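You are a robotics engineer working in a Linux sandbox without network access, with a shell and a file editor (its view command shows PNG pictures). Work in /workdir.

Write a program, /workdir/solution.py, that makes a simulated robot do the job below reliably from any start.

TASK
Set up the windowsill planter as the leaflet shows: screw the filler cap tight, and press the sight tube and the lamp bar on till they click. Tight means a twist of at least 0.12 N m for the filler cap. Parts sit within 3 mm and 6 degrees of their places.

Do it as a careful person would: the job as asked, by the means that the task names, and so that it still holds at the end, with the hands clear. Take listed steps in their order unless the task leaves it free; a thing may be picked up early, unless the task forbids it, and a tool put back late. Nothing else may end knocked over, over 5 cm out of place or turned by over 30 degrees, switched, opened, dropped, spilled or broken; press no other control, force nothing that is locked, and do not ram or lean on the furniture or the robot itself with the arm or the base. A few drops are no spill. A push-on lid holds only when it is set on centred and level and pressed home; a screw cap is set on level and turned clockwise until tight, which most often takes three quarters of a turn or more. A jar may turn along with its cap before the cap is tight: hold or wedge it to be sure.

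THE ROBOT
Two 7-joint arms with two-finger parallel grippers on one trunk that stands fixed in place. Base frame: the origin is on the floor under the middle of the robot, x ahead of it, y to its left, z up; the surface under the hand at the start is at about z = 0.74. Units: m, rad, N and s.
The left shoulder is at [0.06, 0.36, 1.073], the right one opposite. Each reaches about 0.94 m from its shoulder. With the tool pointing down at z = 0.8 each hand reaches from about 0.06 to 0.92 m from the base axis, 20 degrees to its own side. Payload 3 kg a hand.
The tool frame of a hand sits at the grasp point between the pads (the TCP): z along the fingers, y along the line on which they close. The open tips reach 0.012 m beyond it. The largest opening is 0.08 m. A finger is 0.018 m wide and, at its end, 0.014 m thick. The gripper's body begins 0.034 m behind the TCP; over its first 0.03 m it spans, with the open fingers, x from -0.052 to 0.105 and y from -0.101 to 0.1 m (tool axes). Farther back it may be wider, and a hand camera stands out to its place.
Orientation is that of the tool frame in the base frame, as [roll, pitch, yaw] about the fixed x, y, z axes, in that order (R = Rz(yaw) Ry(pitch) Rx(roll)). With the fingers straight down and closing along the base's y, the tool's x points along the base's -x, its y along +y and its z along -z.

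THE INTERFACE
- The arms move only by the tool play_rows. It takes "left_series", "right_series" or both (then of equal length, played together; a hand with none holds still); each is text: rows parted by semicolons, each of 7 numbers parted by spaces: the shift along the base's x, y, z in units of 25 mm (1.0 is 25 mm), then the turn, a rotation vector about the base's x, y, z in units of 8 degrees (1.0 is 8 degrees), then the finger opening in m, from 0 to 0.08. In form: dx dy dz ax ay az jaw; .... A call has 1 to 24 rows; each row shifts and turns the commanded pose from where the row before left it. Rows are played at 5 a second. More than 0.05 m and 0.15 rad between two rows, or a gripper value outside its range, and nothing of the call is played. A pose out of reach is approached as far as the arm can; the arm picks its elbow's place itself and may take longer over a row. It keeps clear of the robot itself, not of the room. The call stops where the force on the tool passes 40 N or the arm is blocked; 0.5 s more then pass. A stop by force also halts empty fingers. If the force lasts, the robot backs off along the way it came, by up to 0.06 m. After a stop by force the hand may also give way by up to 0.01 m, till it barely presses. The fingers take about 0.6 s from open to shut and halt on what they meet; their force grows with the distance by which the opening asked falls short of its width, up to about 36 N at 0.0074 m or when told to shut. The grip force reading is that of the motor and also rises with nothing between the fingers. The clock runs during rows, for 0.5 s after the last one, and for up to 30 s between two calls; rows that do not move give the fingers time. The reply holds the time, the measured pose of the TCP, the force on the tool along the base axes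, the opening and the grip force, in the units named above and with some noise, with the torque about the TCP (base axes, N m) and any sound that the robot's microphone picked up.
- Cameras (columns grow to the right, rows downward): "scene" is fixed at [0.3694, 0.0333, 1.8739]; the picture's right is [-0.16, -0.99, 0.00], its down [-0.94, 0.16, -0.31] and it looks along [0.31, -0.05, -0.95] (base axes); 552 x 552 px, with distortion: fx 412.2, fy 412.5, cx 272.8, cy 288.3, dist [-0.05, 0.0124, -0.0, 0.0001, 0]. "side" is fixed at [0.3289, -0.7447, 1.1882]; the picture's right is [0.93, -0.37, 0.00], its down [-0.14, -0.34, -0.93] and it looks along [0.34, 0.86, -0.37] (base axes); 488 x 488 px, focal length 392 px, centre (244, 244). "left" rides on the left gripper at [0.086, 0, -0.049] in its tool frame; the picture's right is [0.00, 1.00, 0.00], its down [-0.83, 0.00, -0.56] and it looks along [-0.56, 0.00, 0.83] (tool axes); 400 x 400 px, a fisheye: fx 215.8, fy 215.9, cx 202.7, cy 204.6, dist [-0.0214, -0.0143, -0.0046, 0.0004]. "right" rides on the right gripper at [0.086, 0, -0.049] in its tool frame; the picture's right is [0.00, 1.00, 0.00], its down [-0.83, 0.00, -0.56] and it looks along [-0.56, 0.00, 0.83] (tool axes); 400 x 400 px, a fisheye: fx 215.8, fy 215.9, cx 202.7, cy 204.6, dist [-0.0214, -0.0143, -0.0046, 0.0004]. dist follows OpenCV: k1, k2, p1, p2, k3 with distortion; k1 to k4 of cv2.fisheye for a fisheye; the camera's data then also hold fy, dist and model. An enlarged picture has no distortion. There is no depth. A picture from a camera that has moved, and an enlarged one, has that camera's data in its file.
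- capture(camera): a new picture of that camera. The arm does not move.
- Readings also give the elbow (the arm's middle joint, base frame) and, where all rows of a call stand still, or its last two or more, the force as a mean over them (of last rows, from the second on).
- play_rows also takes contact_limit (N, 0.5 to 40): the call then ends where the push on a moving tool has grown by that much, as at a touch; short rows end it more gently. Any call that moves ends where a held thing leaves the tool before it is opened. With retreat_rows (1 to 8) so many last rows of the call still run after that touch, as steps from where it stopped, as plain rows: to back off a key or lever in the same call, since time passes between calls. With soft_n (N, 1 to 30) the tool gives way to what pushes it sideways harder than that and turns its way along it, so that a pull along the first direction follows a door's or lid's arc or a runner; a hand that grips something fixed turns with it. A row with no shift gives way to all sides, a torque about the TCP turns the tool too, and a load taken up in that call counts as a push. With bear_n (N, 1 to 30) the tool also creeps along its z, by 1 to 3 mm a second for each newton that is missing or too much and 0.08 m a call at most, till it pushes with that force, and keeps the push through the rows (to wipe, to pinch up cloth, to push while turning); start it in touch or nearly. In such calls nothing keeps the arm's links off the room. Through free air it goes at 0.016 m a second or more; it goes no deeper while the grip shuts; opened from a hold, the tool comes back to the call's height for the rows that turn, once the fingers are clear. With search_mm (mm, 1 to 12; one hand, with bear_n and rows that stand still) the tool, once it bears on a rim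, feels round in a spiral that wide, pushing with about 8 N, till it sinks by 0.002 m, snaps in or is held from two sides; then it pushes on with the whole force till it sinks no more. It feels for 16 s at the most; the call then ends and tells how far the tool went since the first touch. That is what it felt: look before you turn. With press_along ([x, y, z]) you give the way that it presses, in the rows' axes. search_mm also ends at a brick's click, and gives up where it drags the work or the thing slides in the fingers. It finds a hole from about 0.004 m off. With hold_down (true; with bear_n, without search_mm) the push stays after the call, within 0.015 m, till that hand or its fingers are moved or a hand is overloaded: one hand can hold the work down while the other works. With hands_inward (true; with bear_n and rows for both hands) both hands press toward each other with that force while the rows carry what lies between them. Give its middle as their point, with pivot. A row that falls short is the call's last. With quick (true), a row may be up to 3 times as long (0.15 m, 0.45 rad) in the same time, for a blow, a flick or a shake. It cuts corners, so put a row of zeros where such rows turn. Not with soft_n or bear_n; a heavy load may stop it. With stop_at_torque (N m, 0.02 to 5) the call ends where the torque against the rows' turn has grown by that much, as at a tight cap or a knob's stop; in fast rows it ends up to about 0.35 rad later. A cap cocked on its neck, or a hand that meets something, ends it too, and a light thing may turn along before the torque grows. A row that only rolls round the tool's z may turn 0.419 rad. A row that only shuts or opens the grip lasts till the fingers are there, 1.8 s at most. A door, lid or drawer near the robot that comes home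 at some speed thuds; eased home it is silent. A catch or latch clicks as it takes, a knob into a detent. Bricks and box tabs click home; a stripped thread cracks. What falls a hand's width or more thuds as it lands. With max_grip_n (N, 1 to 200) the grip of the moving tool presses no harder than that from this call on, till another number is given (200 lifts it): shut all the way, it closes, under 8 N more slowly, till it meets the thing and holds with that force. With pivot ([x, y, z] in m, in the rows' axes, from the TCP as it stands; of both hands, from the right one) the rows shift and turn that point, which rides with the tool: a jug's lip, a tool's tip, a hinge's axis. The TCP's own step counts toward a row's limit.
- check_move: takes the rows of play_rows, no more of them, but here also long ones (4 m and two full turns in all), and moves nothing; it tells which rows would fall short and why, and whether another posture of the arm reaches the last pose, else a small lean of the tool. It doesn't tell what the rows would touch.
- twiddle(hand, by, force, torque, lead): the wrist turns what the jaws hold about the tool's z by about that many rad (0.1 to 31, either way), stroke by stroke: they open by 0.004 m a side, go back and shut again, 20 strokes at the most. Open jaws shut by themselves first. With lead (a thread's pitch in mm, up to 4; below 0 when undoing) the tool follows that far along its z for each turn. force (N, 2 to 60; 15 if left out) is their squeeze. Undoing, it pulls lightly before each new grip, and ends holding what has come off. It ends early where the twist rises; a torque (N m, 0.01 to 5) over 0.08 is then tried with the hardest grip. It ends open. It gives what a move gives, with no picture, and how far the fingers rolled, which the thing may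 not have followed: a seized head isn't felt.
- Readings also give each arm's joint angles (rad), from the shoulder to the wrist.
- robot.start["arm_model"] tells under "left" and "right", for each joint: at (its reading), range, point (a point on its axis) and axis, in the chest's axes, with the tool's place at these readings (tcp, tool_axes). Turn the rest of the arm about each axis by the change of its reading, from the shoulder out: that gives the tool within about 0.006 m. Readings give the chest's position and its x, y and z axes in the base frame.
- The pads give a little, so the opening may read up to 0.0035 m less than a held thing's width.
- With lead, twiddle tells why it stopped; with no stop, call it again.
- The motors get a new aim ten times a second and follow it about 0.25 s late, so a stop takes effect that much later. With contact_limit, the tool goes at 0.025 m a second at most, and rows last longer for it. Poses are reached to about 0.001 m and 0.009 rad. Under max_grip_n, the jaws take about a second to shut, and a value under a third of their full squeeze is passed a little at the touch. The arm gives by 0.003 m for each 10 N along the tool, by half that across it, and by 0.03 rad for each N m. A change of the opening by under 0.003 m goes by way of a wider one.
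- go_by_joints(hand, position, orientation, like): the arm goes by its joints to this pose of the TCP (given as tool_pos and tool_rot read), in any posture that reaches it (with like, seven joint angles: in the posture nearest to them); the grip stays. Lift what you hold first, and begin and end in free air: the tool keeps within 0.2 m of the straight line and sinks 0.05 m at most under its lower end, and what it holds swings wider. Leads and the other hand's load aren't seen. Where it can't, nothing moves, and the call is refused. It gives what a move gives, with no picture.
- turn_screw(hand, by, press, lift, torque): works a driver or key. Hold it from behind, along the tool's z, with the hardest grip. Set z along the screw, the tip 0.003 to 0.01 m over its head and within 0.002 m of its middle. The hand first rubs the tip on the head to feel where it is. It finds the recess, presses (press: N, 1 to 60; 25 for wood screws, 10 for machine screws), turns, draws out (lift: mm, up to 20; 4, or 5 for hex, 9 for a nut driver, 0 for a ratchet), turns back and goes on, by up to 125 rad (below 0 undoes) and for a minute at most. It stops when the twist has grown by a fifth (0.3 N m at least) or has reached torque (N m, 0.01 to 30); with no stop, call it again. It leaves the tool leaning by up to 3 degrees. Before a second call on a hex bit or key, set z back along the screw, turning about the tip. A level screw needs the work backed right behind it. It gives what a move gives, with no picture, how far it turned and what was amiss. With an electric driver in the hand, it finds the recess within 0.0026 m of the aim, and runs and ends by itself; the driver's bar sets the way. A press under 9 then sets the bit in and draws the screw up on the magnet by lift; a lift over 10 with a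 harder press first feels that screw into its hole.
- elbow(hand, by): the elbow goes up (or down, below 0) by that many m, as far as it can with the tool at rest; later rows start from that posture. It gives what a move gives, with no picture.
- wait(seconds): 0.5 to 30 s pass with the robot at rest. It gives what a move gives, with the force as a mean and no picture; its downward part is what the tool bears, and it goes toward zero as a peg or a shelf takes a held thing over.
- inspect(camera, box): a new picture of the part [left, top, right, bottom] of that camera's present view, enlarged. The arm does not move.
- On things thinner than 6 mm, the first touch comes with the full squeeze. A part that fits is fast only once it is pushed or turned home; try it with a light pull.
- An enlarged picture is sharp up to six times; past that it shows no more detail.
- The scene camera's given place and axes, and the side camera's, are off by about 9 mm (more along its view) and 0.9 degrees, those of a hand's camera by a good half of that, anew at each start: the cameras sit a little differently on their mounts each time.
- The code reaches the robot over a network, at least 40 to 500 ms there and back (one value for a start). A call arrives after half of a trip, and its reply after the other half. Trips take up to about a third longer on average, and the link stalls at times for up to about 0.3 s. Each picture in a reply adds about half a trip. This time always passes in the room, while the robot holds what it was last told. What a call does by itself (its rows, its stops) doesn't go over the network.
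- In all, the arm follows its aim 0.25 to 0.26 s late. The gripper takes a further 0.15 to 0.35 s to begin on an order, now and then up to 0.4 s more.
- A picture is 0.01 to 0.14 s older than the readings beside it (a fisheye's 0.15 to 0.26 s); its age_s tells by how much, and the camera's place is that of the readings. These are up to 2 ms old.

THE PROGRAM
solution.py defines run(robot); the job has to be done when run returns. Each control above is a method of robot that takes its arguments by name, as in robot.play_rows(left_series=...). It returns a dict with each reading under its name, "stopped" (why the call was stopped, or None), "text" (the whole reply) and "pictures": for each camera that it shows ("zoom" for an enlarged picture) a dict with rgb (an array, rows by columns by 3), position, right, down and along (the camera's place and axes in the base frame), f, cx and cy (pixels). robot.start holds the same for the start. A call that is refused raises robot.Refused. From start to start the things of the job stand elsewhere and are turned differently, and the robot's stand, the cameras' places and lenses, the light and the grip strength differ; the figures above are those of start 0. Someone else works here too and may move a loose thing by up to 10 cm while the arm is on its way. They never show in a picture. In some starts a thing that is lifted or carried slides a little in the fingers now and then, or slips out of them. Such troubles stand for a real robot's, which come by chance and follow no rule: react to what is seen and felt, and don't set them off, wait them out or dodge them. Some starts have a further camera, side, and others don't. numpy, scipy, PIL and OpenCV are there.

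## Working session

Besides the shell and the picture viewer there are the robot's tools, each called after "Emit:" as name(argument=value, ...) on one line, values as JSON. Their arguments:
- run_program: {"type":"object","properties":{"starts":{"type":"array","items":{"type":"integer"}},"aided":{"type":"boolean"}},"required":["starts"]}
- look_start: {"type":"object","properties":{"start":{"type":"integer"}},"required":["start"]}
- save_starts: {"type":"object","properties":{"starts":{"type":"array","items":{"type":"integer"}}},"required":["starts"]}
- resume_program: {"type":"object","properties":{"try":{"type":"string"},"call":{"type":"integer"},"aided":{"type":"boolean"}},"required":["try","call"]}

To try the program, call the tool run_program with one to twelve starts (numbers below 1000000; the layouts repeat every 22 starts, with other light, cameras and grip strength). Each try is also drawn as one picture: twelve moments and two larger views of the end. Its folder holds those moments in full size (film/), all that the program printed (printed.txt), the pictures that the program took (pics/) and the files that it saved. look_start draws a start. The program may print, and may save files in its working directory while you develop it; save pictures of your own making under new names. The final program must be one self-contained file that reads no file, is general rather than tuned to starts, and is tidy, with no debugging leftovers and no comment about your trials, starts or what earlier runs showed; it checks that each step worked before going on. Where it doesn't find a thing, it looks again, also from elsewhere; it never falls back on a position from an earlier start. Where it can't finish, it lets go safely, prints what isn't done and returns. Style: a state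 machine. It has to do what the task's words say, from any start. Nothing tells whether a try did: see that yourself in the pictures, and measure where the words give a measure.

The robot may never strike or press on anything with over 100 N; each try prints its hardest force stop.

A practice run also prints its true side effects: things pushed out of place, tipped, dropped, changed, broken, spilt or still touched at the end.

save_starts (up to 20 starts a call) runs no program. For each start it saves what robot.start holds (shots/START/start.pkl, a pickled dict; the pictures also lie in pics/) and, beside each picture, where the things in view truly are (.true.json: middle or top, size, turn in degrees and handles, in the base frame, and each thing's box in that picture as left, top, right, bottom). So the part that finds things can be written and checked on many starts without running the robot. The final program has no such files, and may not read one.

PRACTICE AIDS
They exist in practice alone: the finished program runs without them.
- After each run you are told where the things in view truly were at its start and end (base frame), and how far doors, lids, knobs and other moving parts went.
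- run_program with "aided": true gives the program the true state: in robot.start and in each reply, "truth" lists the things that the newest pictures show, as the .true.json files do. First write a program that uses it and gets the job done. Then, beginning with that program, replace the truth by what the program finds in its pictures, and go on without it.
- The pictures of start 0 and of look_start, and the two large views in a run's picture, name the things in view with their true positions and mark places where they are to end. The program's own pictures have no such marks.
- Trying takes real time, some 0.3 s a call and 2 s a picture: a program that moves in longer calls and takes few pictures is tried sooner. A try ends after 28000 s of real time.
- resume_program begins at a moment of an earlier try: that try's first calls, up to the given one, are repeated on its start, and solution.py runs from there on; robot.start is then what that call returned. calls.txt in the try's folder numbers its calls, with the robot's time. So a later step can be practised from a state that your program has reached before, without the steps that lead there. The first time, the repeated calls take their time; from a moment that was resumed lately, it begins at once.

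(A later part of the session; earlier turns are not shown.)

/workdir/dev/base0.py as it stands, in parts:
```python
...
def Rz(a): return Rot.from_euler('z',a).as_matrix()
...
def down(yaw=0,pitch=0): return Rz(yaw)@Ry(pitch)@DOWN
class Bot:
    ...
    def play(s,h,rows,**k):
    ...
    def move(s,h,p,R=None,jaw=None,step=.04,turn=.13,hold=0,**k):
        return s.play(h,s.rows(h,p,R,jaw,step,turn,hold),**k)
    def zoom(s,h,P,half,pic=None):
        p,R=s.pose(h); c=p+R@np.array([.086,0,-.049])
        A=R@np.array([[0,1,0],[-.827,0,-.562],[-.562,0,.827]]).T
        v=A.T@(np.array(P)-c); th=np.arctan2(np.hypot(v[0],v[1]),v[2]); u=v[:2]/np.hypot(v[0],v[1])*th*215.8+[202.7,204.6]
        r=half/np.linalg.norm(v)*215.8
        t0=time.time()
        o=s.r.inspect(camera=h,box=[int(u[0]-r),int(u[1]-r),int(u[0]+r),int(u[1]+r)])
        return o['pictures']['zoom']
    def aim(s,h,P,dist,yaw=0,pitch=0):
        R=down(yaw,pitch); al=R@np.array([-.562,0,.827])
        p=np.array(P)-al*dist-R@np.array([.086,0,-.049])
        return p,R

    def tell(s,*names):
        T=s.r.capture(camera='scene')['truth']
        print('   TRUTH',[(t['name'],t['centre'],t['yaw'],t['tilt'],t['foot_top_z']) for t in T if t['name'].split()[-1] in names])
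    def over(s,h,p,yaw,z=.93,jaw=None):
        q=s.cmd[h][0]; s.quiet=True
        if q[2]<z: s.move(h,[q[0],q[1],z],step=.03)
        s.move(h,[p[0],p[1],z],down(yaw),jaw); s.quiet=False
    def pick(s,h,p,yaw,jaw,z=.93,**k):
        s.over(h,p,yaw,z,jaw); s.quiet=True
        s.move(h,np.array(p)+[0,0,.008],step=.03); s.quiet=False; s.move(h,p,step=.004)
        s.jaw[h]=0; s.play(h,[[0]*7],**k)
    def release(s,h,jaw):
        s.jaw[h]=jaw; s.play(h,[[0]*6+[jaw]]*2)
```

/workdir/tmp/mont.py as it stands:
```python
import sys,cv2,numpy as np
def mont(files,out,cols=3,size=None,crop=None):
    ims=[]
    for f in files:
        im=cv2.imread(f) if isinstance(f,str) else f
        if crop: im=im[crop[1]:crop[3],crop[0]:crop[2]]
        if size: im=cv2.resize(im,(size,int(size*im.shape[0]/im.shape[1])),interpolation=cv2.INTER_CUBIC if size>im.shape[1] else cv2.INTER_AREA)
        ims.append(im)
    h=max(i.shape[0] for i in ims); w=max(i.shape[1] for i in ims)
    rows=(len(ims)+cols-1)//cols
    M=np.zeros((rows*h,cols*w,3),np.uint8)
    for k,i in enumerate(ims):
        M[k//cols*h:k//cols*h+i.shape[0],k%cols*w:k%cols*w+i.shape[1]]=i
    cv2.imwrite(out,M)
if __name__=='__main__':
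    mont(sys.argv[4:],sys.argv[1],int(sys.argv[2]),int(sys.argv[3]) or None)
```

```bash
cd /workdir; cat runs/010_start8/printed.txt | cut -c1-380; python tmp/mont.py tmp/m1.png 4 0 runs/010_start8/pics/*zoom.png
```

```text
  t=4.0 r [0.5502, -0.1651, 1.1176] e [ 0.2 -0.2 -0. ] [ 0. -1.  0.] F [-0.5, -0.6, 0.1] M [0.01, -0.01, 0.0] w 0.0801 0.1  
  t=8.6 l [0.6733, 0.437, 0.81] e [-0.2 -0.2  0. ] [-1. -0.  1.] F [-0.1, -0.4, 0.4] M [0.01, -0.01, -0.01] w 0.0402 0.0  
  t=9.8 l [0.6733, 0.437, 0.81] e [-0.2 -0.2  0. ] [-1. -0.  1.] F [-0.2, -0.6, 0.3] M [-0.01, -0.04, -0.02] w 0.0113 44.9  
  t=15.9 l [0.6357, 0.2589, 0.8312] e [-0.8 -0.1  0.2] [-2. -4.  4.] F [0.1, -0.6, 0.6] M [0.0, -0.01, 0.01] w 0.0113 45.3  
  t=19.0 l [0.6361, 0.2593, 0.8109] e [-0.4  0.3  4.9] [-2. -2.  5.] F [0.6, -0.6, 0.7] M [0.0, 0.04, 0.02] w 0.0113 44.9 stopped in row 13 (left hand): the force on the tool changed by as much as was asked; the  
  t=20.2 l [0.6361, 0.2593, 0.8109] e [0. 0. 0.] [-2. -2.  5.] F [0.4, 1.2, -0.8] M [-0.04, 0.0, 0.02] w 0.0302 0.0  
   TRUTH [('planter tank', [0.657, 0.135, 0.77], -90.0, 0, [0.74, 0.801]), ('level float', [0.636, 0.259, 0.785], -76.0, 0, [0.745, 0.825])]
  t=30.1 l [0.6554, 0.5676, 0.7679] e [ 0.4  0.3 -0.6] [-2.  2. -1.] F [0.9, 0.1, 0.9] M [0.02, 0.01, 0.03] w 0.0351 0.1  
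  t=31.3 l [0.6554, 0.5676, 0.768] e [ 0.4  0.3 -0.5] [ 2.  2. -0.] F [-0.3, -0.5, 1.0] M [0.09, 0.03, -0.1] w 0.0114 44.5  
   TRUTH [('planter deck', [0.656, 0.534, 0.917], 1.0, 0, [0.904, 0.929])]
   TRUTH [('planter deck', [0.648, 0.134, 0.908], -90.0, 1, [0.893, 0.922])]
  t=45.1 l [0.6809, 0.1346, 0.853] e [ 2.3 -0.6  0.5] [ 0. -0. -2.] F [0.0, 0.0, -0.2] M [0.01, -0.1, 0.0] w 0.011 45.2  
  t=47.3 l [0.6798, 0.135, 0.8309] e [ 1.2 -0.2 -0.6] [-2. -0. -2.] F [0.8, -0.8, -2.2] M [-0.01, -0.03, -0.01] w 0.011 45.3  
  t=48.5 l [0.6795, 0.1348, 0.8306] e [ 0.9 -0.4 15.1] [-2.  2. -2.] F [-0.8, 0.6, -1.0] M [-0.1, 0.0, -0.02] w 0.011 45.3 stopped in row 3 (left hand): the force on the tool changed by as much as was asked; the c 
  t=49.9 l [0.6796, 0.1348, 0.8307] e [0.1 0.  0.1] [-2.  2. -2.] F [-0.6, 0.5, 0.4] M [0.0, 0.0, -0.01] w 0.0352 0.1  
   TRUTH [('planter tank', [0.658, 0.135, 0.77], -90.0, 0, [0.74, 0.801]), ('level float', [0.637, 0.259, 0.785], -76.0, 0, [0.745, 0.825]), ('planter deck', [0.647, 0.135, 0.807], -90.0, 0, [0.795, 0.819])]
  t=59.2 l [0.8047, 0.117, 0.7794] e [ 0.4 -0.2 -0.6] [0. 0. 2.] F [0.6, -1.1, 0.0] M [-0.03, 0.03, -0.01] w 0.0501 0.0  
  t=60.9 l [0.8048, 0.1169, 0.7796] e [ 0.5 -0.3 -0.4] [0. 0. 2.] F [0.2, -0.4, -0.4] M [0.04, 0.0, -0.03] w 0.0296 45.2  
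  t=70.5 l [0.6379, 0.2587, 0.8721] e [ 1.4 -0.3  1.1] [-0.  1. -3.] F [-0.6, 0.0, 0.8] M [0.0, 0.01, 0.01] w 0.0296 45.3  
  t=72.1 l [0.6377, 0.2585, 0.8571] e [ 1.2 -0.5  0.1] [-0.  2. -3.] F [0.6, -0.2, -0.8] M [-0.02, 0.0, -0.01] w 0.0296 44.7  
  t=73.3 l [0.6368, 0.2584, 0.8562] e [ 0.3 -0.6  0.2] [-0.  2. -3.] F [0.4, 0.3, 0.8] M [-0.02, 0.01, 0.02] w 0.0296 44.7  
  t=74.5 l [0.6368, 0.2586, 0.8552] e [ 0.3 -0.4  0.2] [-0.  2. -3.] F [-1.5, 0.0, 0.0] M [-0.01, 0.0, -0.01] w 0.0296 45.2  
  t=75.7 l [0.6367, 0.2584, 0.8541] e [ 0.2 -0.6  0.1] [-0.  2. -3.] F [0.6, 0.3, -0.7] M [0.0, -0.05, -0.01] w 0.0296 44.6  
  t=76.9 l [0.6368, 0.2586, 0.8529] e [ 0.3 -0.4 -0.1] [-0.  2. -3.] F [-0.2, 0.4, 0.0] M [0.03, -0.01, 0.04] w 0.0296 45.0  
  t=78.1 l [0.6375, 0.2585, 0.8519] e [ 1.  -0.5 -0.1] [-0.  2. -3.] F [0.5, 0.6, 0.2] M [-0.01, 0.03, 0.01] w 0.0296 45.1  
  t=79.3 l [0.6378, 0.2585, 0.8512] e [ 1.3 -0.5  0.2] [-0.  2. -3.] F [-0.3, -0.6, -0.2] M [-0.04, 0.02, 0.01] w 0.0296 44.9  
  t=80.5 l [0.6376, 0.2585, 0.8501] e [ 1.1 -0.5  0.1] [-0.  2. -3.] F [0.3, -0.3, -0.3] M [-0.03, 0.01, 0.0] w 0.0296 44.9  
  t=81.7 l [0.6368, 0.2583, 0.8491] e [ 0.3 -0.7  0.1] [-0.  2. -3.] F [0.1, -0.7, -0.2] M [-0.01, 0.02, -0.01] w 0.0296 44.8  
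  t=82.9 l [0.6366, 0.2585, 0.848] e [ 0.1 -0.5  0. ] [-0.  2. -3.] F [-0.2, 0.3, -0.6] M [0.0, 0.02, -0.02] w 0.0296 45.0  
  t=84.1 l [0.6366, 0.2585, 0.8469] e [ 0.1 -0.5 -0.1] [-0.  2. -3.] F [-0.1, 1.1, -0.3] M [0.01, -0.01, 0.01] w 0.0296 44.6  
  t=85.3 l [0.6366, 0.2586, 0.8458] e [ 0.1 -0.4 -0.2] [-0.  2. -3.] F [-0.5, -0.4, -0.8] M [-0.03, -0.03, 0.01] w 0.0296 44.8  
  t=86.5 l [0.6379, 0.2583, 0.8454] e [ 1.4 -0.7  0.4] [-0.  2. -3.] F [-0.6, -0.2, 1.5] M [0.0, 0.02, 0.02] w 0.0296 44.8  
  t=87.7 l [0.6379, 0.2583, 0.8452] e [ 1.4 -0.7  1.2] [-0.  2. -3.] F [0.3, 0.0, 1.6] M [0.0, -0.01, 0.02] w 0.0296 44.4  
  t=88.9 l [0.6369, 0.2584, 0.8445] e [ 0.4 -0.6  1.5] [-0.  6. -1.] F [0.3, 0.3, 3.1] M [-0.05, 0.11, 0.07] w 0.0291 44.8  ['heard: snap']
  t=90.3 l [0.6369, 0.2584, 0.8431] e [ 0.4 -0.6  0.1] [-0.  2. -2.] F [0.2, -0.2, -0.2] M [0.01, 0.0, 0.03] w 0.0492 0.0  
   TRUTH [('planter tank', [0.658, 0.135, 0.77], -90.0, 0, [0.74, 0.801]), ('planter deck', [0.646, 0.135, 0.807], -90.0, 0, [0.795, 0.819]), ('sight tube', [0.637, 0.259, 0.83], -158.0, 0, [0.805, 0.855])]
  t=99.9 l [0.475, 0.2956, 0.7546] e [1.  0.1 0.1] [ 2. -0. -2.] F [-0.2, -0.7, -0.3] M [-0.03, -0.01, -0.02] w 0.0595 0.1  
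  t=102.0 l [0.475, 0.2956, 0.7547] e [1.  0.1 0.2] [ 2. -0. -2.] F [-0.2, -0.7, 0.4] M [0.04, -0.02, 0.0] w 0.0339 45.2  
  t=110.7 l [0.639, 0.0117, 0.8388] e [1.3 0.7 0.3] [-0.  3. -1.] F [0.1, -0.2, 1.3] M [0.01, -0.02, -0.02] w 0.0339 44.7  
  t=114.2 l [0.639, 0.0116, 0.8274] e [1.3 0.6 6.9] [ 2.  2. -1.] F [0.2, -0.6, 0.0] M [0.04, -0.06, 0.01] w 0.0339 44.8 stopped in row 15 (left hand): the force on the tool changed by as much as was asked; the  
  t=115.7 l [0.6388, 0.0113, 0.8272] e [-0.2 -0.3 -0.2] [ 1. -1. -4.] F [-0.8, -1.5, 4.7] M [-0.05, 0.03, -0.02] w 0.0339 44.9  
  t=117.0 l [0.6386, 0.0115, 0.8269] e [-0.2  0.2 -0.3] [ 3. -0. -4.] F [-1.0, 0.3, 2.6] M [0.03, 0.0, 0.01] w 0.0339 44.5  
  t=118.5 l [0.6386, 0.0112, 0.8268] e [ 0.  -0.3 -0.1] [ 3. -3. -4.] F [0.4, -0.5, 3.1] M [-0.03, 0.0, -0.01] w 0.0339 45.1  
  t=119.8 l [0.6384, 0.0114, 0.8266] e [-0.2  0.2 -0.2] [-1. -4. -3.] F [0.0, -2.1, 2.9] M [-0.01, 0.01, 0.01] w 0.0339 45.3  
  t=121.2 l [0.639, 0.0115, 0.8264] e [ 0.6  0.1 -0.2] [ 1. -2.  1.] F [-1.6, 0.6, 2.9] M [0.02, -0.02, 0.02] w 0.0339 45.1  
  t=122.6 l [0.6385, 0.0117, 0.8264] e [-0.5  0.2  0. ] [-0. -3.  1.] F [-0.4, 0.2, 2.6] M [0.0, 0.05, 0.0] w 0.0339 44.8  
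  t=124.0 l [0.6383, 0.0112, 0.8262] e [-0.2 -0.5 -0.2] [-1. -2. -1.] F [-1.4, -0.1, 3.3] M [-0.03, 0.05, -0.03] w 0.0339 44.8  
  t=125.5 l [0.6388, 0.0118, 0.8261] e [ 0.5  0.6 -0.1] [-2.  0.  1.] F [-1.6, 0.4, 2.0] M [-0.02, 0.04, 0.0] w 0.0339 44.7  
  t=126.9 l [0.6389, 0.0115, 0.8259] e [ 0.1 -0.3 -0.2] [-2.  0. -0.] F [-0.1, 0.4, 2.7] M [0.0, -0.01, 0.02] w 0.0339 45.4  
  t=128.3 l [0.6387, 0.0116, 0.8255] e [-0.2  0.1 -0.4] [-2.  1. -3.] F [-0.5, 1.8, 2.5] M [0.04, 0.04, 0.02] w 0.0339 44.9  
  t=129.7 l [0.6387, 0.0117, 0.8246] e [ 0.   0.1 -0.9] [-2.  1. -1.] F [-0.6, 0.1, 0.9] M [0.04, 0.01, 0.04] w 0.0599 0.0  
   TRUTH [('planter tank', [0.659, 0.135, 0.77], -90.0, 0, [0.74, 0.801]), ('planter deck', [0.647, 0.134, 0.807], -90.0, 0, [0.795, 0.819]), ('filler cap', [0.64, 0.01, 0.819], 101.0, 0, [0.811, 0.827])]
```

View /workdir/tmp/m1.png

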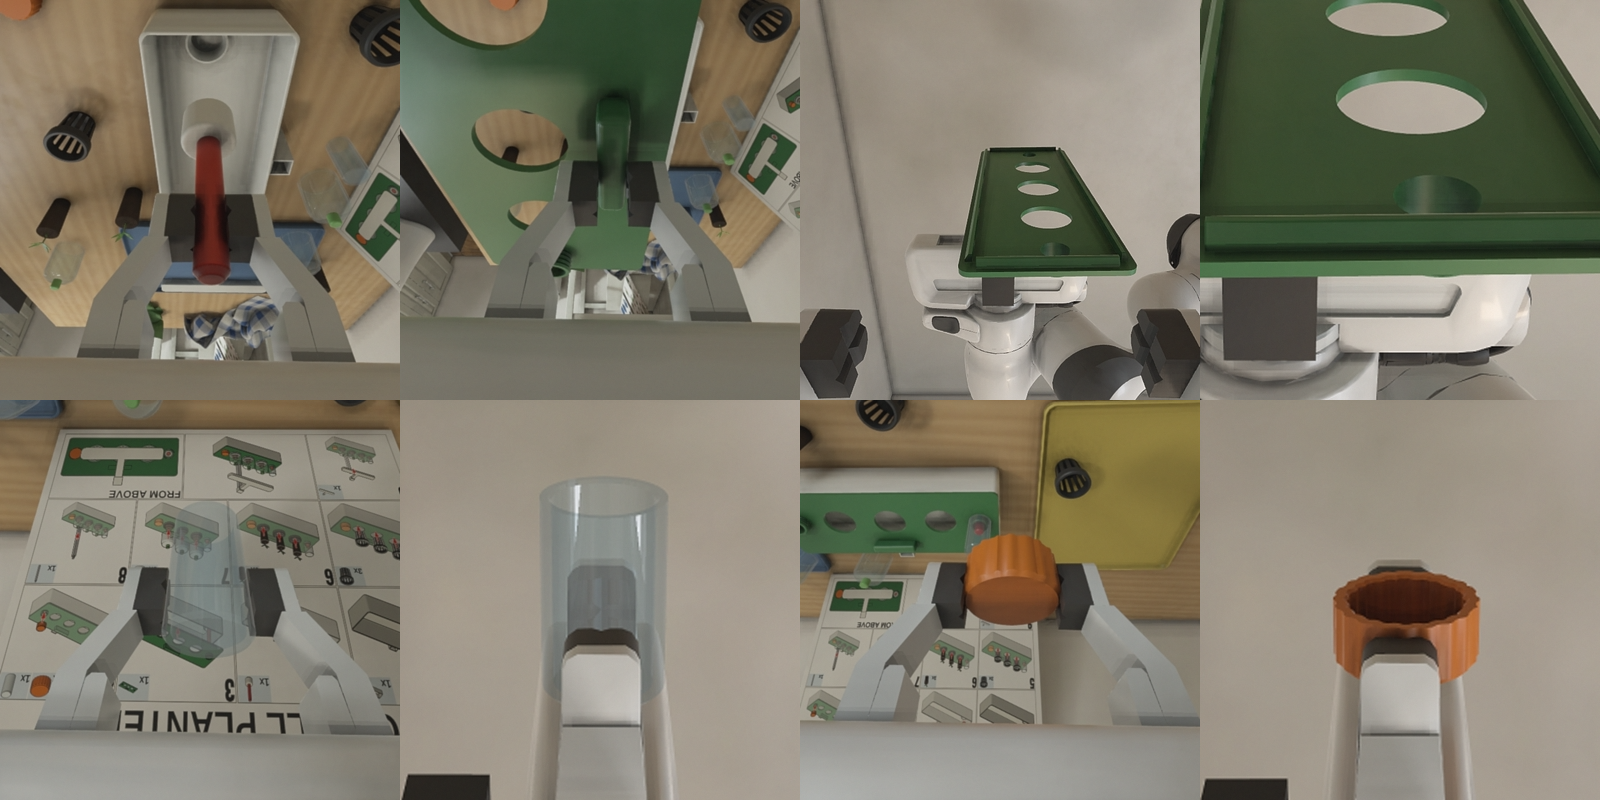

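```bash
cd /workdir; tail -2 runs/010_start8/calls.txt; cat dev/base0.py > solution.py; cat >> solution.py <<'E'
def run(robot):
    b=Bot(robot) if 'left_tool_pos' in robot.start else None
    h='left'; ty=np.radians(-90)
    b.cmd={k:(b.cmd[k][0],down(0) if k=='left' else b.cmd[k][1]) for k in b.cmd}
    tk=lambda x,y,z:np.array([.6466,.1345,.74])+Rz(ty)@np.array([x,y,z])
    def inhand(h,dz,half): b.zoom(h,b.cmd[h][0]+[0,0,dz],half)
    def under(h,half):
        o='left' if h=='right' else 'right'; sg=1 if h=='left' else -1
        P=np.array([.55,.1*sg,1.2]); q=b.cmd[h][0]; b.quiet=True
        b.move(h,[q[0],q[1],max(q[2],1.0)],step=.03); inhand(h,-.02,.055); b.move(h,P,hold=2); b.zoom(o,P+[0,0,-.015],half); b.quiet=False
    b.pick(h,tk(.124,-.0075,.0845),0,.05)
    for i in range(10):
        b.play(h,[[0,0,0,0,0,-.5,0]]*4+[[0]*7]*3,bear_n=3,stop_at_torque=.2)
        if b.last['stopped']: break
    b.release(h,.05); b.over(h,[.5,.2],0); b.tell('deck','tank','cap')
    b.pick(h,[.4895,.150,.74+.044],0,.07); b.over(h,tk(0,-.0075,0),0); inhand(h,-.02,.06)
    b.move(h,tk(0,-.0075,.066+.045+.005)); b.move(h,tk(0,-.0075,.066+.013),step=.003,contact_limit=2); b.release(h,.06); b.over(h,[.5,.1],0); b.tell('pot','tank')
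    b.pick(h,[.5345,.0175,.74+.053],0,.06); b.over(h,tk(0,-.0075,0),0); inhand(h,-.03,.06)
    b.move(h,tk(0,-.0075,.078+.053+.005)); b.move(h,tk(0,-.0075,.036+.053),step=.003,contact_limit=2); b.release(h,.04); b.over(h,[.6,.1],0); b.zoom(h,tk(0,-.0075,.08),.04); b.tell('seedling','pot','tank')
    b.move(h,[.45,.45,1.0]); h='right'; b.move(h,[.45,-.2,1.05],down())
    b.pick(h,[.392,-.152,.74+.0665],0,.04); b.over(h,tk(0,-.0075,0),0,.96); inhand(h,-.035,.06)
    b.move(h,tk(0,-.0075,.10+.0665)); b.move(h,tk(0,-.0075,.062+.0665),step=.003,contact_limit=2); b.release(h,.04); b.over(h,[.6,.1],0); b.tell('dome','tank')
    b.over(h,[.7,-.22],0,1.0); b.pick(h,[.787,-.22,.744+.178],0,.05,1.0); b.move(h,[.787,-.22,.96],step=.01);  b.over(h,tk(0,.072,0),np.pi/2,1.08); inhand(h,-.09,.11); b.tell('post')
    b.move(h,tk(0,.072,.054+.178+.006)); b.zoom(h,tk(0,.072,.06),.03); b.move(h,tk(0,.072,.178),step=.004,contact_limit=4); b.release(h,.04);  b.over(h,[.6,-.1],0,1.02); b.tell('post','tank')
    b.pick(h,[.662,-.246+.043,.744+.0145],0,.045,1.02); b.move('left',*b.aim('left',[.55,-.1,1.19],.36,-np.pi/2,-1.4)); under(h,.06); b.tell('bar')
    b.move('left',[.45,.45,1.1],down())
E
```

```text
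91 133.1 s play_rows
92 133.2 s capture
```

Emit:
resume_program(try="010_start8", call=91, aided=true)

```text
start 8: the program crashed; ended at 242 s after 92 calls; force stops 4, the hardest at 49 N; side effects: pl lamp is still touched; picture: runs/011_start8/film.png
truly, at the start (base frame, m): planter tank middle [0.657, 0.135, 0.77], turned -90.0 degrees; level float middle [0.673, 0.437, 0.784], turned 13.0 degrees; planter deck middle [0.656, 0.533, 0.756], turned 1.0 degrees; net pot middle [0.787, 0.271, 0.761], turned -172.0 degrees; seedling middle [0.419, -0.01, 0.774], turned -33.0 degrees; seedling dome middle [0.796, 0.047, 0.772], turned 87.0 degrees; net pot middle [0.489, 0.15, 0.761], turned 116.0 degrees; seedling middle [0.534, 0.017, 0.774], turned -164.0 degrees; seedling dome middle [0.392, -0.152, 0.772], turned -157.0 degrees; net pot middle [0.59, 0.384, 0.765], turned 13.0 degrees; seedling middle [0.849, -0.196, 0.774], turned 48.0 degrees; seedling dome middle [0.795, -0.099, 0.776], turned 167.0 degrees; lamp post middle [0.787, -0.22, 0.845], turned -90.0 degrees; sight tube middle [0.804, 0.117, 0.765], turned -67.0 degrees; filler cap middle [0.474, 0.295, 0.748], turned -15.0 degrees; lamp bar middle [0.662, -0.246, 0.753], turned 0.0 degrees
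truly, at the end (base frame, m): planter tank middle [0.659, 0.136, 0.77], turned -89.0 degrees; level float middle [0.636, 0.26, 0.785], turned -76.0 degrees; planter deck middle [0.647, 0.135, 0.807], turned -90.0 degrees; net pot middle [0.787, 0.271, 0.761], turned -172.0 degrees; seedling middle [0.419, -0.01, 0.774], turned -33.0 degrees; seedling dome middle [0.799, 0.047, 0.772], turned 90.0 degrees; net pot middle [0.556, 0.184, 0.761], turned 52.0 degrees; seedling middle [0.572, 0.111, 0.755], turned 178.0 degrees; seedling dome middle [0.469, 0.113, 0.768], turned 124.0 degrees; net pot middle [0.59, 0.384, 0.765], turned 13.0 degrees; seedling middle [0.849, -0.196, 0.774], turned 48.0 degrees; seedling dome middle [0.795, -0.099, 0.776], turned 167.0 degrees; lamp post middle [0.803, -0.018, 0.756], turned -128.0 degrees; sight tube middle [0.638, 0.259, 0.83], turned -157.0 degrees; filler cap middle [0.639, 0.011, 0.819], turned 101.0 degrees; lamp bar middle [0.55, -0.143, 1.185], turned 0.0 degrees
523, 1.0278] e [  6.7 -42.6  56.4] [ 8. -1.  4.] F [-0.7, -0.2, -0.4] M [0.0, 0.0, -0.02] w 0.0154 44.9  ['right hand out of reach, approached as far as the arm can: row 1 (row 1: the arm would meet the other arm; short by 0.004 m and 0.0 rad)']
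  t=226.7 r [0.732, 0.0522, 1.0277] e [ 0.2 -0.1 -0.1] [ 8. -1.  4.] F [-0.3, 0.3, -0.4] M [-0.01, 0.02, 0.01] w 0.0405 0.0  
   TRUTH [('planter tank', [0.659, 0.136, 0.77], -89.0, 0, [0.74, 0.801]), ('lamp post', [0.803, -0.018, 0.756], -128.0, 87, [0.74, 0.773])]
  t=234.2 r [0.6615, -0.2024, 0.7682] e [-0.5  0.6  1.7] [1. 3. 2.] F [-0.8, -0.4, -0.2] M [-0.03, 0.0, -0.01] w 0.0447 0.0 stopped in row 9 (right hand): the force on the tool passed its limit at 40 N (the reading 
  t=235.4 r [0.6629, -0.2021, 0.7678] e [0.9 0.9 9.3] [-11.  -2.  -2.] F [-6.1, 0.7, 16.6] M [-0.43, 0.1, -0.11] w 0.0447 0.0  
  t=236.6 r [0.6647, -0.2009, 0.7681] e [1.8 1.2 0.3] [-4. -3.  4.] F [-1.0, 0.0, 16.3] M [-0.35, 0.08, -0.05] w 0.0214 45.1  
  t=237.4 l [0.5709, 0.1385, 0.9374] e [  20.9  -26.4 -180.2] [ 149. 2011. 2298.] F [0.5, -0.3, -0.5] M [0.03, -0.04, 0.01] w 0.0402 0.1  ['left hand out of reach, approached as far as the arm can: row 1 (row 1: joint 2, 7 at its end (1 is at the shoulder); short by 0.005 m and 0.087 rad)']
Traceback (most recent call last):
  File "solution.py", line 83, in run
    b.pick(h,[.662,-.246+.043,.744+.0145],0,.045,1.02); b.move('left',*b.aim('left',[.55,-.1,1.19],.36,-np.pi/2,-1.4)); under(h,.06); b.tell('bar')
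                                                                                                                        ~~~~~^^^^^^^
  File "solution.py", line 68, in under
    b.move(h,[q[0],q[1],max(q[2],1.0)],step=.03); inhand(h,-.02,.055); b.move(h,P,hold=2); b.zoom(o,P+[0,0,-.015],half); b.quiet=False
                                                                                           ~~~~~~^^^^^^^^^^^^^^^^^^^^^^
  File "solution.py", line 39, in zoom
    o=s.r.inspect(camera=h,box=[int(u[0]-r),int(u[1]-r),int(u[0]+r),int(u[1]+r)])
Refused: -494 is not a number from 0 to 400
```

```bash
cd /workdir; ls runs; cat runs/011*/printed.txt | cut -c1-420; python tmp/mont.py tmp/m1.png 4 0 runs/011*/pics/*zoom.png
```

```text
001_start0
004_start5
005_start1
006_start1
006_start8
007_start8
008_start1
009_start1
010_start8
011_start8
  t=137.3 l [0.6193, 0.039, 0.8947] e [-19.8  28.5  70.2] [ 2. -0. 12.] F [-0.2, -0.8, 0.1] M [-0.04, 0.0, -0.03] w 0.0497 0.0  ['left hand out of reach, approached as far as the arm can: row 4 (row 4: joint 7 at its end (1 is at the shoulder); short by 0.004 m and 0.0 rad)']
  t=138.7 l [0.6192, 0.039, 0.8947] e [-0.1  0.   0. ] [ 2. -0. 12.] F [0.0, 0.2, 0.2] M [0.01, 0.01, -0.01] w 0.0 34.7  
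  t=139.5 l [0.6203, 0.0406, 0.8949] e [1.  1.6 0.2] [  2.  -1. 291.] F [0.7, 0.0, 0.1] M [-0.03, 0.0, -0.01] w 0.0 34.8  ['left hand out of reach, approached as far as the arm can: row 1 (row 1: joint 7 at its end (1 is at the shoulder); short by 0.0 m and 0.07 rad)']
  t=140.3 l [0.6202, 0.0405, 0.8948] e [-0.1 -0.1 -0.1] [  0.   0. 279.] F [-0.6, 0.2, 0.0] M [0.0, 0.01, 0.02] w 0.0 34.7  ['left hand out of reach, approached as far as the arm can: row 1 (row 1: joint 7 at its end (1 is at the shoulder); short by 0.0 m and 0.07 rad)']
  t=141.1 l [0.6202, 0.0405, 0.8949] e [0.  0.  0.1] [  0.   0. 279.] F [-0.5, -0.5, 0.2] M [-0.02, -0.03, -0.01] w 0.0 35.0  ['left hand out of reach, approached as far as the arm can: row 1 (row 1: joint 7 at its end (1 is at the shoulder); short by 0.0 m and 0.07 rad)']
  t=141.9 l [0.6202, 0.0405, 0.8949] e [0. 0. 0.] [  0.   0. 279.] F [-0.2, -0.5, 0.1] M [0.0, 0.01, 0.03] w 0.0 35.0  ['left hand out of reach, approached as far as the arm can: row 1 (row 1: joint 7 at its end (1 is at the shoulder); short by 0.0 m and 0.07 rad)']
  t=142.7 l [0.6202, 0.0405, 0.8948] e [ 0.   0.  -0.1] [  0.   0. 279.] F [-0.6, 0.3, -0.1] M [-0.04, 0.0, 0.02] w 0.0 35.0  ['left hand out of reach, approached as far as the arm can: row 1 (row 1: joint 7 at its end (1 is at the shoulder); short by 0.0 m and 0.07 rad)']
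  t=143.5 l [0.6202, 0.0405, 0.8948] e [0. 0. 0.] [  0.   0. 279.] F [1.1, 0.6, -0.3] M [0.03, -0.06, -0.01] w 0.0 35.0  ['left hand out of reach, approached as far as the arm can: row 1 (row 1: joint 7 at its end (1 is at the shoulder); short by 0.0 m and 0.07 rad)']
  t=144.3 l [0.6202, 0.0405, 0.8949] e [0.  0.  0.1] [  0.   0. 279.] F [-0.5, 0.5, 0.1] M [0.0, -0.02, -0.01] w 0.0 34.2  ['left hand out of reach, approached as far as the arm can: row 1 (row 1: joint 7 at its end (1 is at the shoulder); short by 0.0 m and 0.07 rad)']
  t=145.1 l [0.6202, 0.0405, 0.8948] e [ 0.   0.  -0.1] [  0.   0. 279.] F [0.0, 0.0, 0.9] M [0.0, 0.0, -0.03] w 0.0 34.2  ['left hand out of reach, approached as far as the arm can: row 1 (row 1: joint 7 at its end (1 is at the shoulder); short by 0.0 m and 0.07 rad)']
  t=145.9 l [0.6202, 0.0405, 0.8948] e [0. 0. 0.] [  0.   0. 279.] F [0.2, 0.3, 0.8] M [0.02, 0.0, 0.02] w 0.0 34.8  ['left hand out of reach, approached as far as the arm can: row 1 (row 1: joint 7 at its end (1 is at the shoulder); short by 0.0 m and 0.07 rad)']
  t=146.7 l [0.6202, 0.0405, 0.8948] e [0. 0. 0.] [  0.   0. 279.] F [-0.1, 0.4, 1.1] M [-0.01, 0.0, 0.01] w 0.0 34.7  ['left hand out of reach, approached as far as the arm can: row 1 (row 1: joint 7 at its end (1 is at the shoulder); short by 0.0 m and 0.07 rad)']
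  t=148.3 l [0.6202, 0.0405, 0.8948] e [0. 0. 0.] [0. 0. 1.] F [-0.7, 0.3, -1.5] M [0.02, -0.01, 0.0] w 0.0505 0.0  
   TRUTH [('planter tank', [0.659, 0.136, 0.77], -89.0, 0, [0.74, 0.801]), ('planter deck', [0.647, 0.135, 0.807], -90.0, 0, [0.795, 0.819]), ('filler cap', [0.639, 0.011, 0.819], 101.0, 0, [0.811, 0.827])]
  t=155.2 l [0.4888, 0.1496, 0.7839] e [-0.7 -0.4 -0.1] [-2.  0. -1.] F [0.9, -0.1, 0.6] M [-0.03, 0.02, -0.02] w 0.0706 0.1  
  t=156.9 l [0.4888, 0.1494, 0.784] e [-0.7 -0.6 -0. ] [-2.  0. -1.] F [0.7, 0.3, 0.0] M [0.02, -0.02, -0.02] w 0.0457 44.6  
  t=160.7 l [0.508, 0.1457, 0.9258] e [-131.1   11.2   69.8] [0. 1. 9.] F [-0.6, 0.0, -0.1] M [0.0, 0.01, -0.03] w 0.0457 45.1  ['left hand out of reach, approached as far as the arm can: row 1 (row 1: joint 2, 7 at its end (1 is at the shoulder); short by 0.031 m and 0.017 rad)']
  t=162.5 l [0.5166, 0.1422, 0.9163] e [-46.6   1.2  35.5] [ 8.  2. 17.] F [0.3, -0.4, -0.2] M [-0.01, 0.02, 0.01] w 0.0457 45.6  ['left hand out of reach, approached as far as the arm can: row 6 (row 6: joint 2, 7 at its end (1 is at the shoulder); short by 0.005 m and 0.017 rad)']
  t=164.1 l [0.5243, 0.1406, 0.9085] e [-47.5   3.1  37.2] [ 5.  1. 35.] F [0.0, -0.8, 0.4] M [-0.01, 0.03, -0.02] w 0.0457 44.7  ['left hand out of reach, approached as far as the arm can: row 5 (row 5: joint 2, 7 at its end (1 is at the shoulder); short by 0.005 m and 0.017 rad)']
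  t=165.7 l [0.5315, 0.1385, 0.9013] e [-13.5  -0.3   9.7] [ 2. -8.  8.] F [0.4, 0.5, -0.4] M [-0.02, 0.02, 0.02] w 0.0457 45.5  ['left hand out of reach, approached as far as the arm can: row 5 (row 5: joint 2, 7 at its end (1 is at the shoulder); short by 0.005 m and 0.017 rad)']
  t=167.1 l [0.5315, 0.1385, 0.9013] e [0. 0. 0.] [ 2. -8.  8.] F [-0.1, 0.2, 0.4] M [0.02, -0.03, -0.02] w 0.0606 0.0  ['heard: thud']
   TRUTH [('planter tank', [0.659, 0.136, 0.77], -89.0, 0, [0.74, 0.801]), ('net pot', [0.787, 0.271, 0.761], -172.0, 0, [0.74, 0.782]), ('net pot', [0.556, 0.184, 0.761], 52.0, 79, [0.73, 0.792]), ('net pot', [0.59, 0.384, 0.765], 13.0, 0, [0.744, 0.786])]
  t=172.7 l [0.5337, 0.0173, 0.7934] e [-0.8 -0.2  0.4] [-2.  0.  0.] F [0.2, -0.8, 0.1] M [-0.02, 0.02, 0.03] w 0.0606 0.1  
  t=174.4 l [0.5336, 0.0173, 0.7933] e [-0.9 -0.2  0.3] [-2.  0.  0.] F [-1.3, -0.1, -0.3] M [-0.01, -0.03, 0.0] w 0.0295 44.3  
  t=178.2 l [0.5432, 0.0288, 0.9281] e [ -95.9 -105.7   52.1] [-0.  0.  9.] F [0.5, 0.1, 0.0] M [0.0, 0.01, 0.0] w 0.0295 45.4  ['left hand out of reach, approached as far as the arm can: row 1 (row 1: joint 2, 7 at its end (1 is at the shoulder); short by 0.035 m and 0.0 rad)']
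  t=179.8 l [0.5473, 0.0352, 0.9214] e [-35.6 -37.3  34.3] [ 1. -4. 26.] F [-0.3, -0.7, 0.0] M [-0.01, -0.01, 0.03] w 0.0295 45.0  ['left hand out of reach, approached as far as the arm can: row 5 (row 5: joint 2, 7 at its end (1 is at the shoulder); short by 0.005 m and 0.017 rad)']
  t=181.4 l [0.5519, 0.0416, 0.9144] e [-35.1 -37.3  34. ] [3. 1. 7.] F [-0.4, 0.1, 0.4] M [-0.01, 0.04, 0.01] w 0.0295 45.4  ['left hand out of reach, approached as far as the arm can: row 5 (row 5: joint 2, 7 at its end (1 is at the shoulder); short by 0.005 m and 0.017 rad)']
  t=182.8 l [0.555, 0.046, 0.9094] e [-13.4 -13.8  12.1] [ 4. -4. 18.] F [-0.6, 0.2, -0.3] M [-0.02, 0.02, -0.01] w 0.0295 44.6  ['left hand out of reach, approached as far as the arm can: row 4 (row 4: joint 2, 7 at its end (1 is at the shoulder); short by 0.005 m and 0.017 rad)']
  t=184.2 l [0.555, 0.0459, 0.9093] e [ 0.  -0.1 -0.1] [ 3. -4. 16.] F [0.4, 0.3, 0.9] M [-0.02, 0.01, 0.02] w 0.0402 0.0  ['heard: thud']
   TRUTH [('planter tank', [0.659, 0.136, 0.77], -89.0, 0, [0.74, 0.801]), ('net pot', [0.787, 0.271, 0.761], -172.0, 0, [0.74, 0.782]), ('seedling', [0.419, -0.01, 0.774], -33.0, 0, [0.74, 0.808]), ('net pot', [0.556, 0.184, 0.761], 52.0, 79, [0.73, 0.792]), ('seedling', [0.57, 0.055, 0.774], -164.0, 0, [0.74, 0.808]), ('net pot', [0.59, 0.384, 0.765], 13.0, 0, [0.744, 0.786]), ('seedling', [0.849, -0.196, 0.774], 4
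  t=187.4 l [0.5385, 0.1002, 0.9398] e [  88.5 -349.8  -60.2] [ 1. -2. 14.] F [-0.1, -0.6, 0.7] M [0.04, -0.01, -0.01] w 0.0402 0.1  ['left hand out of reach, approached as far as the arm can: row 2 (row 2: joint 2, 7 at its end (1 is at the shoulder); short by 0.02 m and 0.017 rad)']
  t=191.2 r [0.449, -0.2004, 1.0503] e [-1.  -0.4  0.3] [ 2. -2. -5.] F [0.2, 0.3, -0.4] M [-0.02, -0.02, 0.03] w 0.0801 0.0  
  t=195.2 r [0.3908, -0.1523, 0.8069] e [-1.2 -0.3  0.4] [ 2. -2. -4.] F [0.2, 0.1, -0.2] M [0.02, -0.04, 0.04] w 0.04 0.1  
  t=196.4 r [0.3919, -0.1523, 0.807] e [-0.1 -0.3  0.5] [ 2. -2. -4.] F [-0.1, -0.2, 0.8] M [0.02, 0.0, -0.02] w 0.0135 45.2  
  t=200.0 r [0.5091, -0.0124, 0.9575] e [-130.  -146.9   -2.5] [ 28. -31.  27.] F [1.0, 0.7, -0.9] M [-0.09, 0.13, 0.03] w 0.0135 45.1 stopped in row 7 (left hand): the force on the tool passed its limit at 49 N (the readings ['right hand out of reach, approached as far as the arm can: row 6 (row 6: the arm would meet the other arm; short by 0.025 m and 0.0 rad)']
  t=201.2 r [0.5206, -0.0007, 0.9538] e [-118.5 -135.2   47.3] [ 47. -25.  14.] F [-2.7, -0.1, 0.0] M [0.05, -0.04, 0.01] w 0.0135 44.9 stopped in row 3 (right hand): the force on the tool passed its limit at 40 N (the reading ['right hand out of reach, approached as far as the arm can: row 2 (row 2: the arm would meet the other arm; short by 0.013 m and 0.0 rad)']
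  t=202.2 r [0.5208, -0.0001, 0.9538] e [-42.2 -47.8  30.6] [-2. -0. -4.] F [-1.3, -0.6, -0.1] M [0.03, -0.03, 0.01] w 0.0135 44.9 stopped in row 2 (right hand): the force on the tool changed by as much as was asked (hand 
  t=203.6 r [0.5208, -0.0001, 0.9537] e [ 0.   0.  -0.1] [-2. -0. -4.] F [-0.8, -0.7, 0.2] M [-0.01, -0.03, -0.01] w 0.0392 0.0  ['heard: thud']
  t=204.6 r [0.5375, 0.0159, 0.9502] e [-62.5 -84.1  20.2] [101. -82.  44.] F [-0.9, -2.0, 1.5] M [0.1, -0.09, -0.03] w 0.0392 0.1 stopped in row 3 (left hand): the force on the tool passed its limit at 49 N (the readings ['right hand out of reach, approached as far as the arm can: row 2 (row 2: the arm would meet the other arm; short by 0.015 m and 0.017 rad)']
   TRUTH [('planter tank', [0.659, 0.136, 0.77], -89.0, 0, [0.74, 0.801]), ('seedling dome', [0.796, 0.047, 0.772], 87.0, 0, [0.74, 0.804]), ('seedling dome', [0.469, 0.113, 0.768], 124.0, 90, [0.732, 0.803]), ('seedling dome', [0.795, -0.099, 0.776], 167.0, 0, [0.744, 0.808])]
  t=211.7 r [0.7874, -0.2184, 0.9214] e [ 0.4  1.6 -0.6] [-11.  14.   2.] F [0.3, 0.2, 0.3] M [0.01, 0.03, -0.02] w 0.0495 0.0  
  t=213.6 r [0.7869, -0.2184, 0.9214] e [-0.1  1.6 -0.6] [-11.  14.   2.] F [-0.1, 0.0, -1.4] M [0.0, 0.03, 0.03] w 0.0154 45.2  
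  t=215.0 r [0.7874, -0.2186, 0.9602] e [0.4 1.4 0.2] [-11.  14.   2.] F [0.7, 0.1, -0.7] M [0.02, 0.02, 0.02] w 0.0154 45.2  
   TRUTH [('lamp post', [0.745, 0.0, 1.004], -35.0, 1, [0.902, 1.105])]
  t=221.3 r [0.7359, 0.0348, 1.0514] e [ 17.3 -99.7  73.4] [ 7. -2.  4.] F [0.1, 0.0, -1.0] M [-0.02, -0.06, -0.02] w 0.0154 45.0  ['right hand out of reach, approached as far as the arm can: row 2 (row 2: the arm is stretched; short by 0.023 m and 0.0 rad)']
  t=224.4 r [0.7325, 0.0522, 1.0286] e [  6.5 -39.6  53.4] [ 9. -3.  4.] F [0.7, -0.5, -1.2] M [0.01, 0.04, 0.03] w 0.0154 44.5  ['right hand out of reach, approached as far as the arm can: row 8 (row 8: the arm would meet the other arm; short by 0.003 m and 0.0 rad)']
  t=225.3 r [0.7318, 0.0523, 1.0278] e [  6.7 -42.6  56.4] [ 8. -1.  4.] F [-0.7, -0.2, -0.4] M [0.0, 0.0, -0.02] w 0.0154 44.9  ['right hand out of reach, approached as far as the arm can: row 1 (row 1: the arm would meet the other arm; short by 0.004 m and 0.0 rad)']
  t=226.7 r [0.732, 0.0522, 1.0277] e [ 0.2 -0.1 -0.1] [ 8. -1.  4.] F [-0.3, 0.3, -0.4] M [-0.01, 0.02, 0.01] w 0.0405 0.0  
   TRUTH [('planter tank', [0.659, 0.136, 0.77], -89.0, 0, [0.74, 0.801]), ('lamp post', [0.803, -0.018, 0.756], -128.0, 87, [0.74, 0.773])]
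  t=234.2 r [0.6615, -0.2024, 0.7682] e [-0.5  0.6  1.7] [1. 3. 2.] F [-0.8, -0.4, -0.2] M [-0.03, 0.0, -0.01] w 0.0447 0.0 stopped in row 9 (right hand): the force on the tool passed its limit at 40 N (the reading 
  t=235.4 r [0.6629, -0.2021, 0.7678] e [0.9 0.9 9.3] [-11.  -2.  -2.] F [-6.1, 0.7, 16.6] M [-0.43, 0.1, -0.11] w 0.0447 0.0  
  t=236.6 r [0.6647, -0.2009, 0.7681] e [1.8 1.2 0.3] [-4. -3.  4.] F [-1.0, 0.0, 16.3] M [-0.35, 0.08, -0.05] w 0.0214 45.1  
  t=237.4 l [0.5709, 0.1385, 0.9374] e [  20.9  -26.4 -180.2] [ 149. 2011. 2298.] F [0.5, -0.3, -0.5] M [0.03, -0.04, 0.01] w 0.0402 0.1  ['left hand out of reach, approached as far as the arm can: row 1 (row 1: joint 2, 7 at its end (1 is at the shoulder); short by 0.005 m and 0.087 rad)']
Traceback (most recent call last):
  File "solution.py", line 83, in run
    b.pick(h,[.662,-.246+.043,.744+.0145],0,.045,1.02); b.move('left',*b.aim('left',[.55,-.1,1.19],.36,-np.pi/2,-1.4)); under(h,.06); b.tell('bar')
                                                                                                                        ~~~~~^^^^^^^
  File "solution.py", line 68, in under
    b.move(h,[q[0],q[1],max(q[2],1.0)],step=.03); inhand(h,-.02,.055); b.move(h,P,hold=2); b.zoom(o,P+[0,0,-.015],half); b.quiet=False
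                                                                                           ~~~~~~^^^^^^^^^^^^^^^^^^^^^^
  File "solution.py", line 39, in zoom
    o=s.r.inspect(camera=h,box=[int(u[0]-r),int(u[1]-r),int(u[0]+r),int(u[1]+r)])
Refused: -494 is not a number from 0 to 400
```

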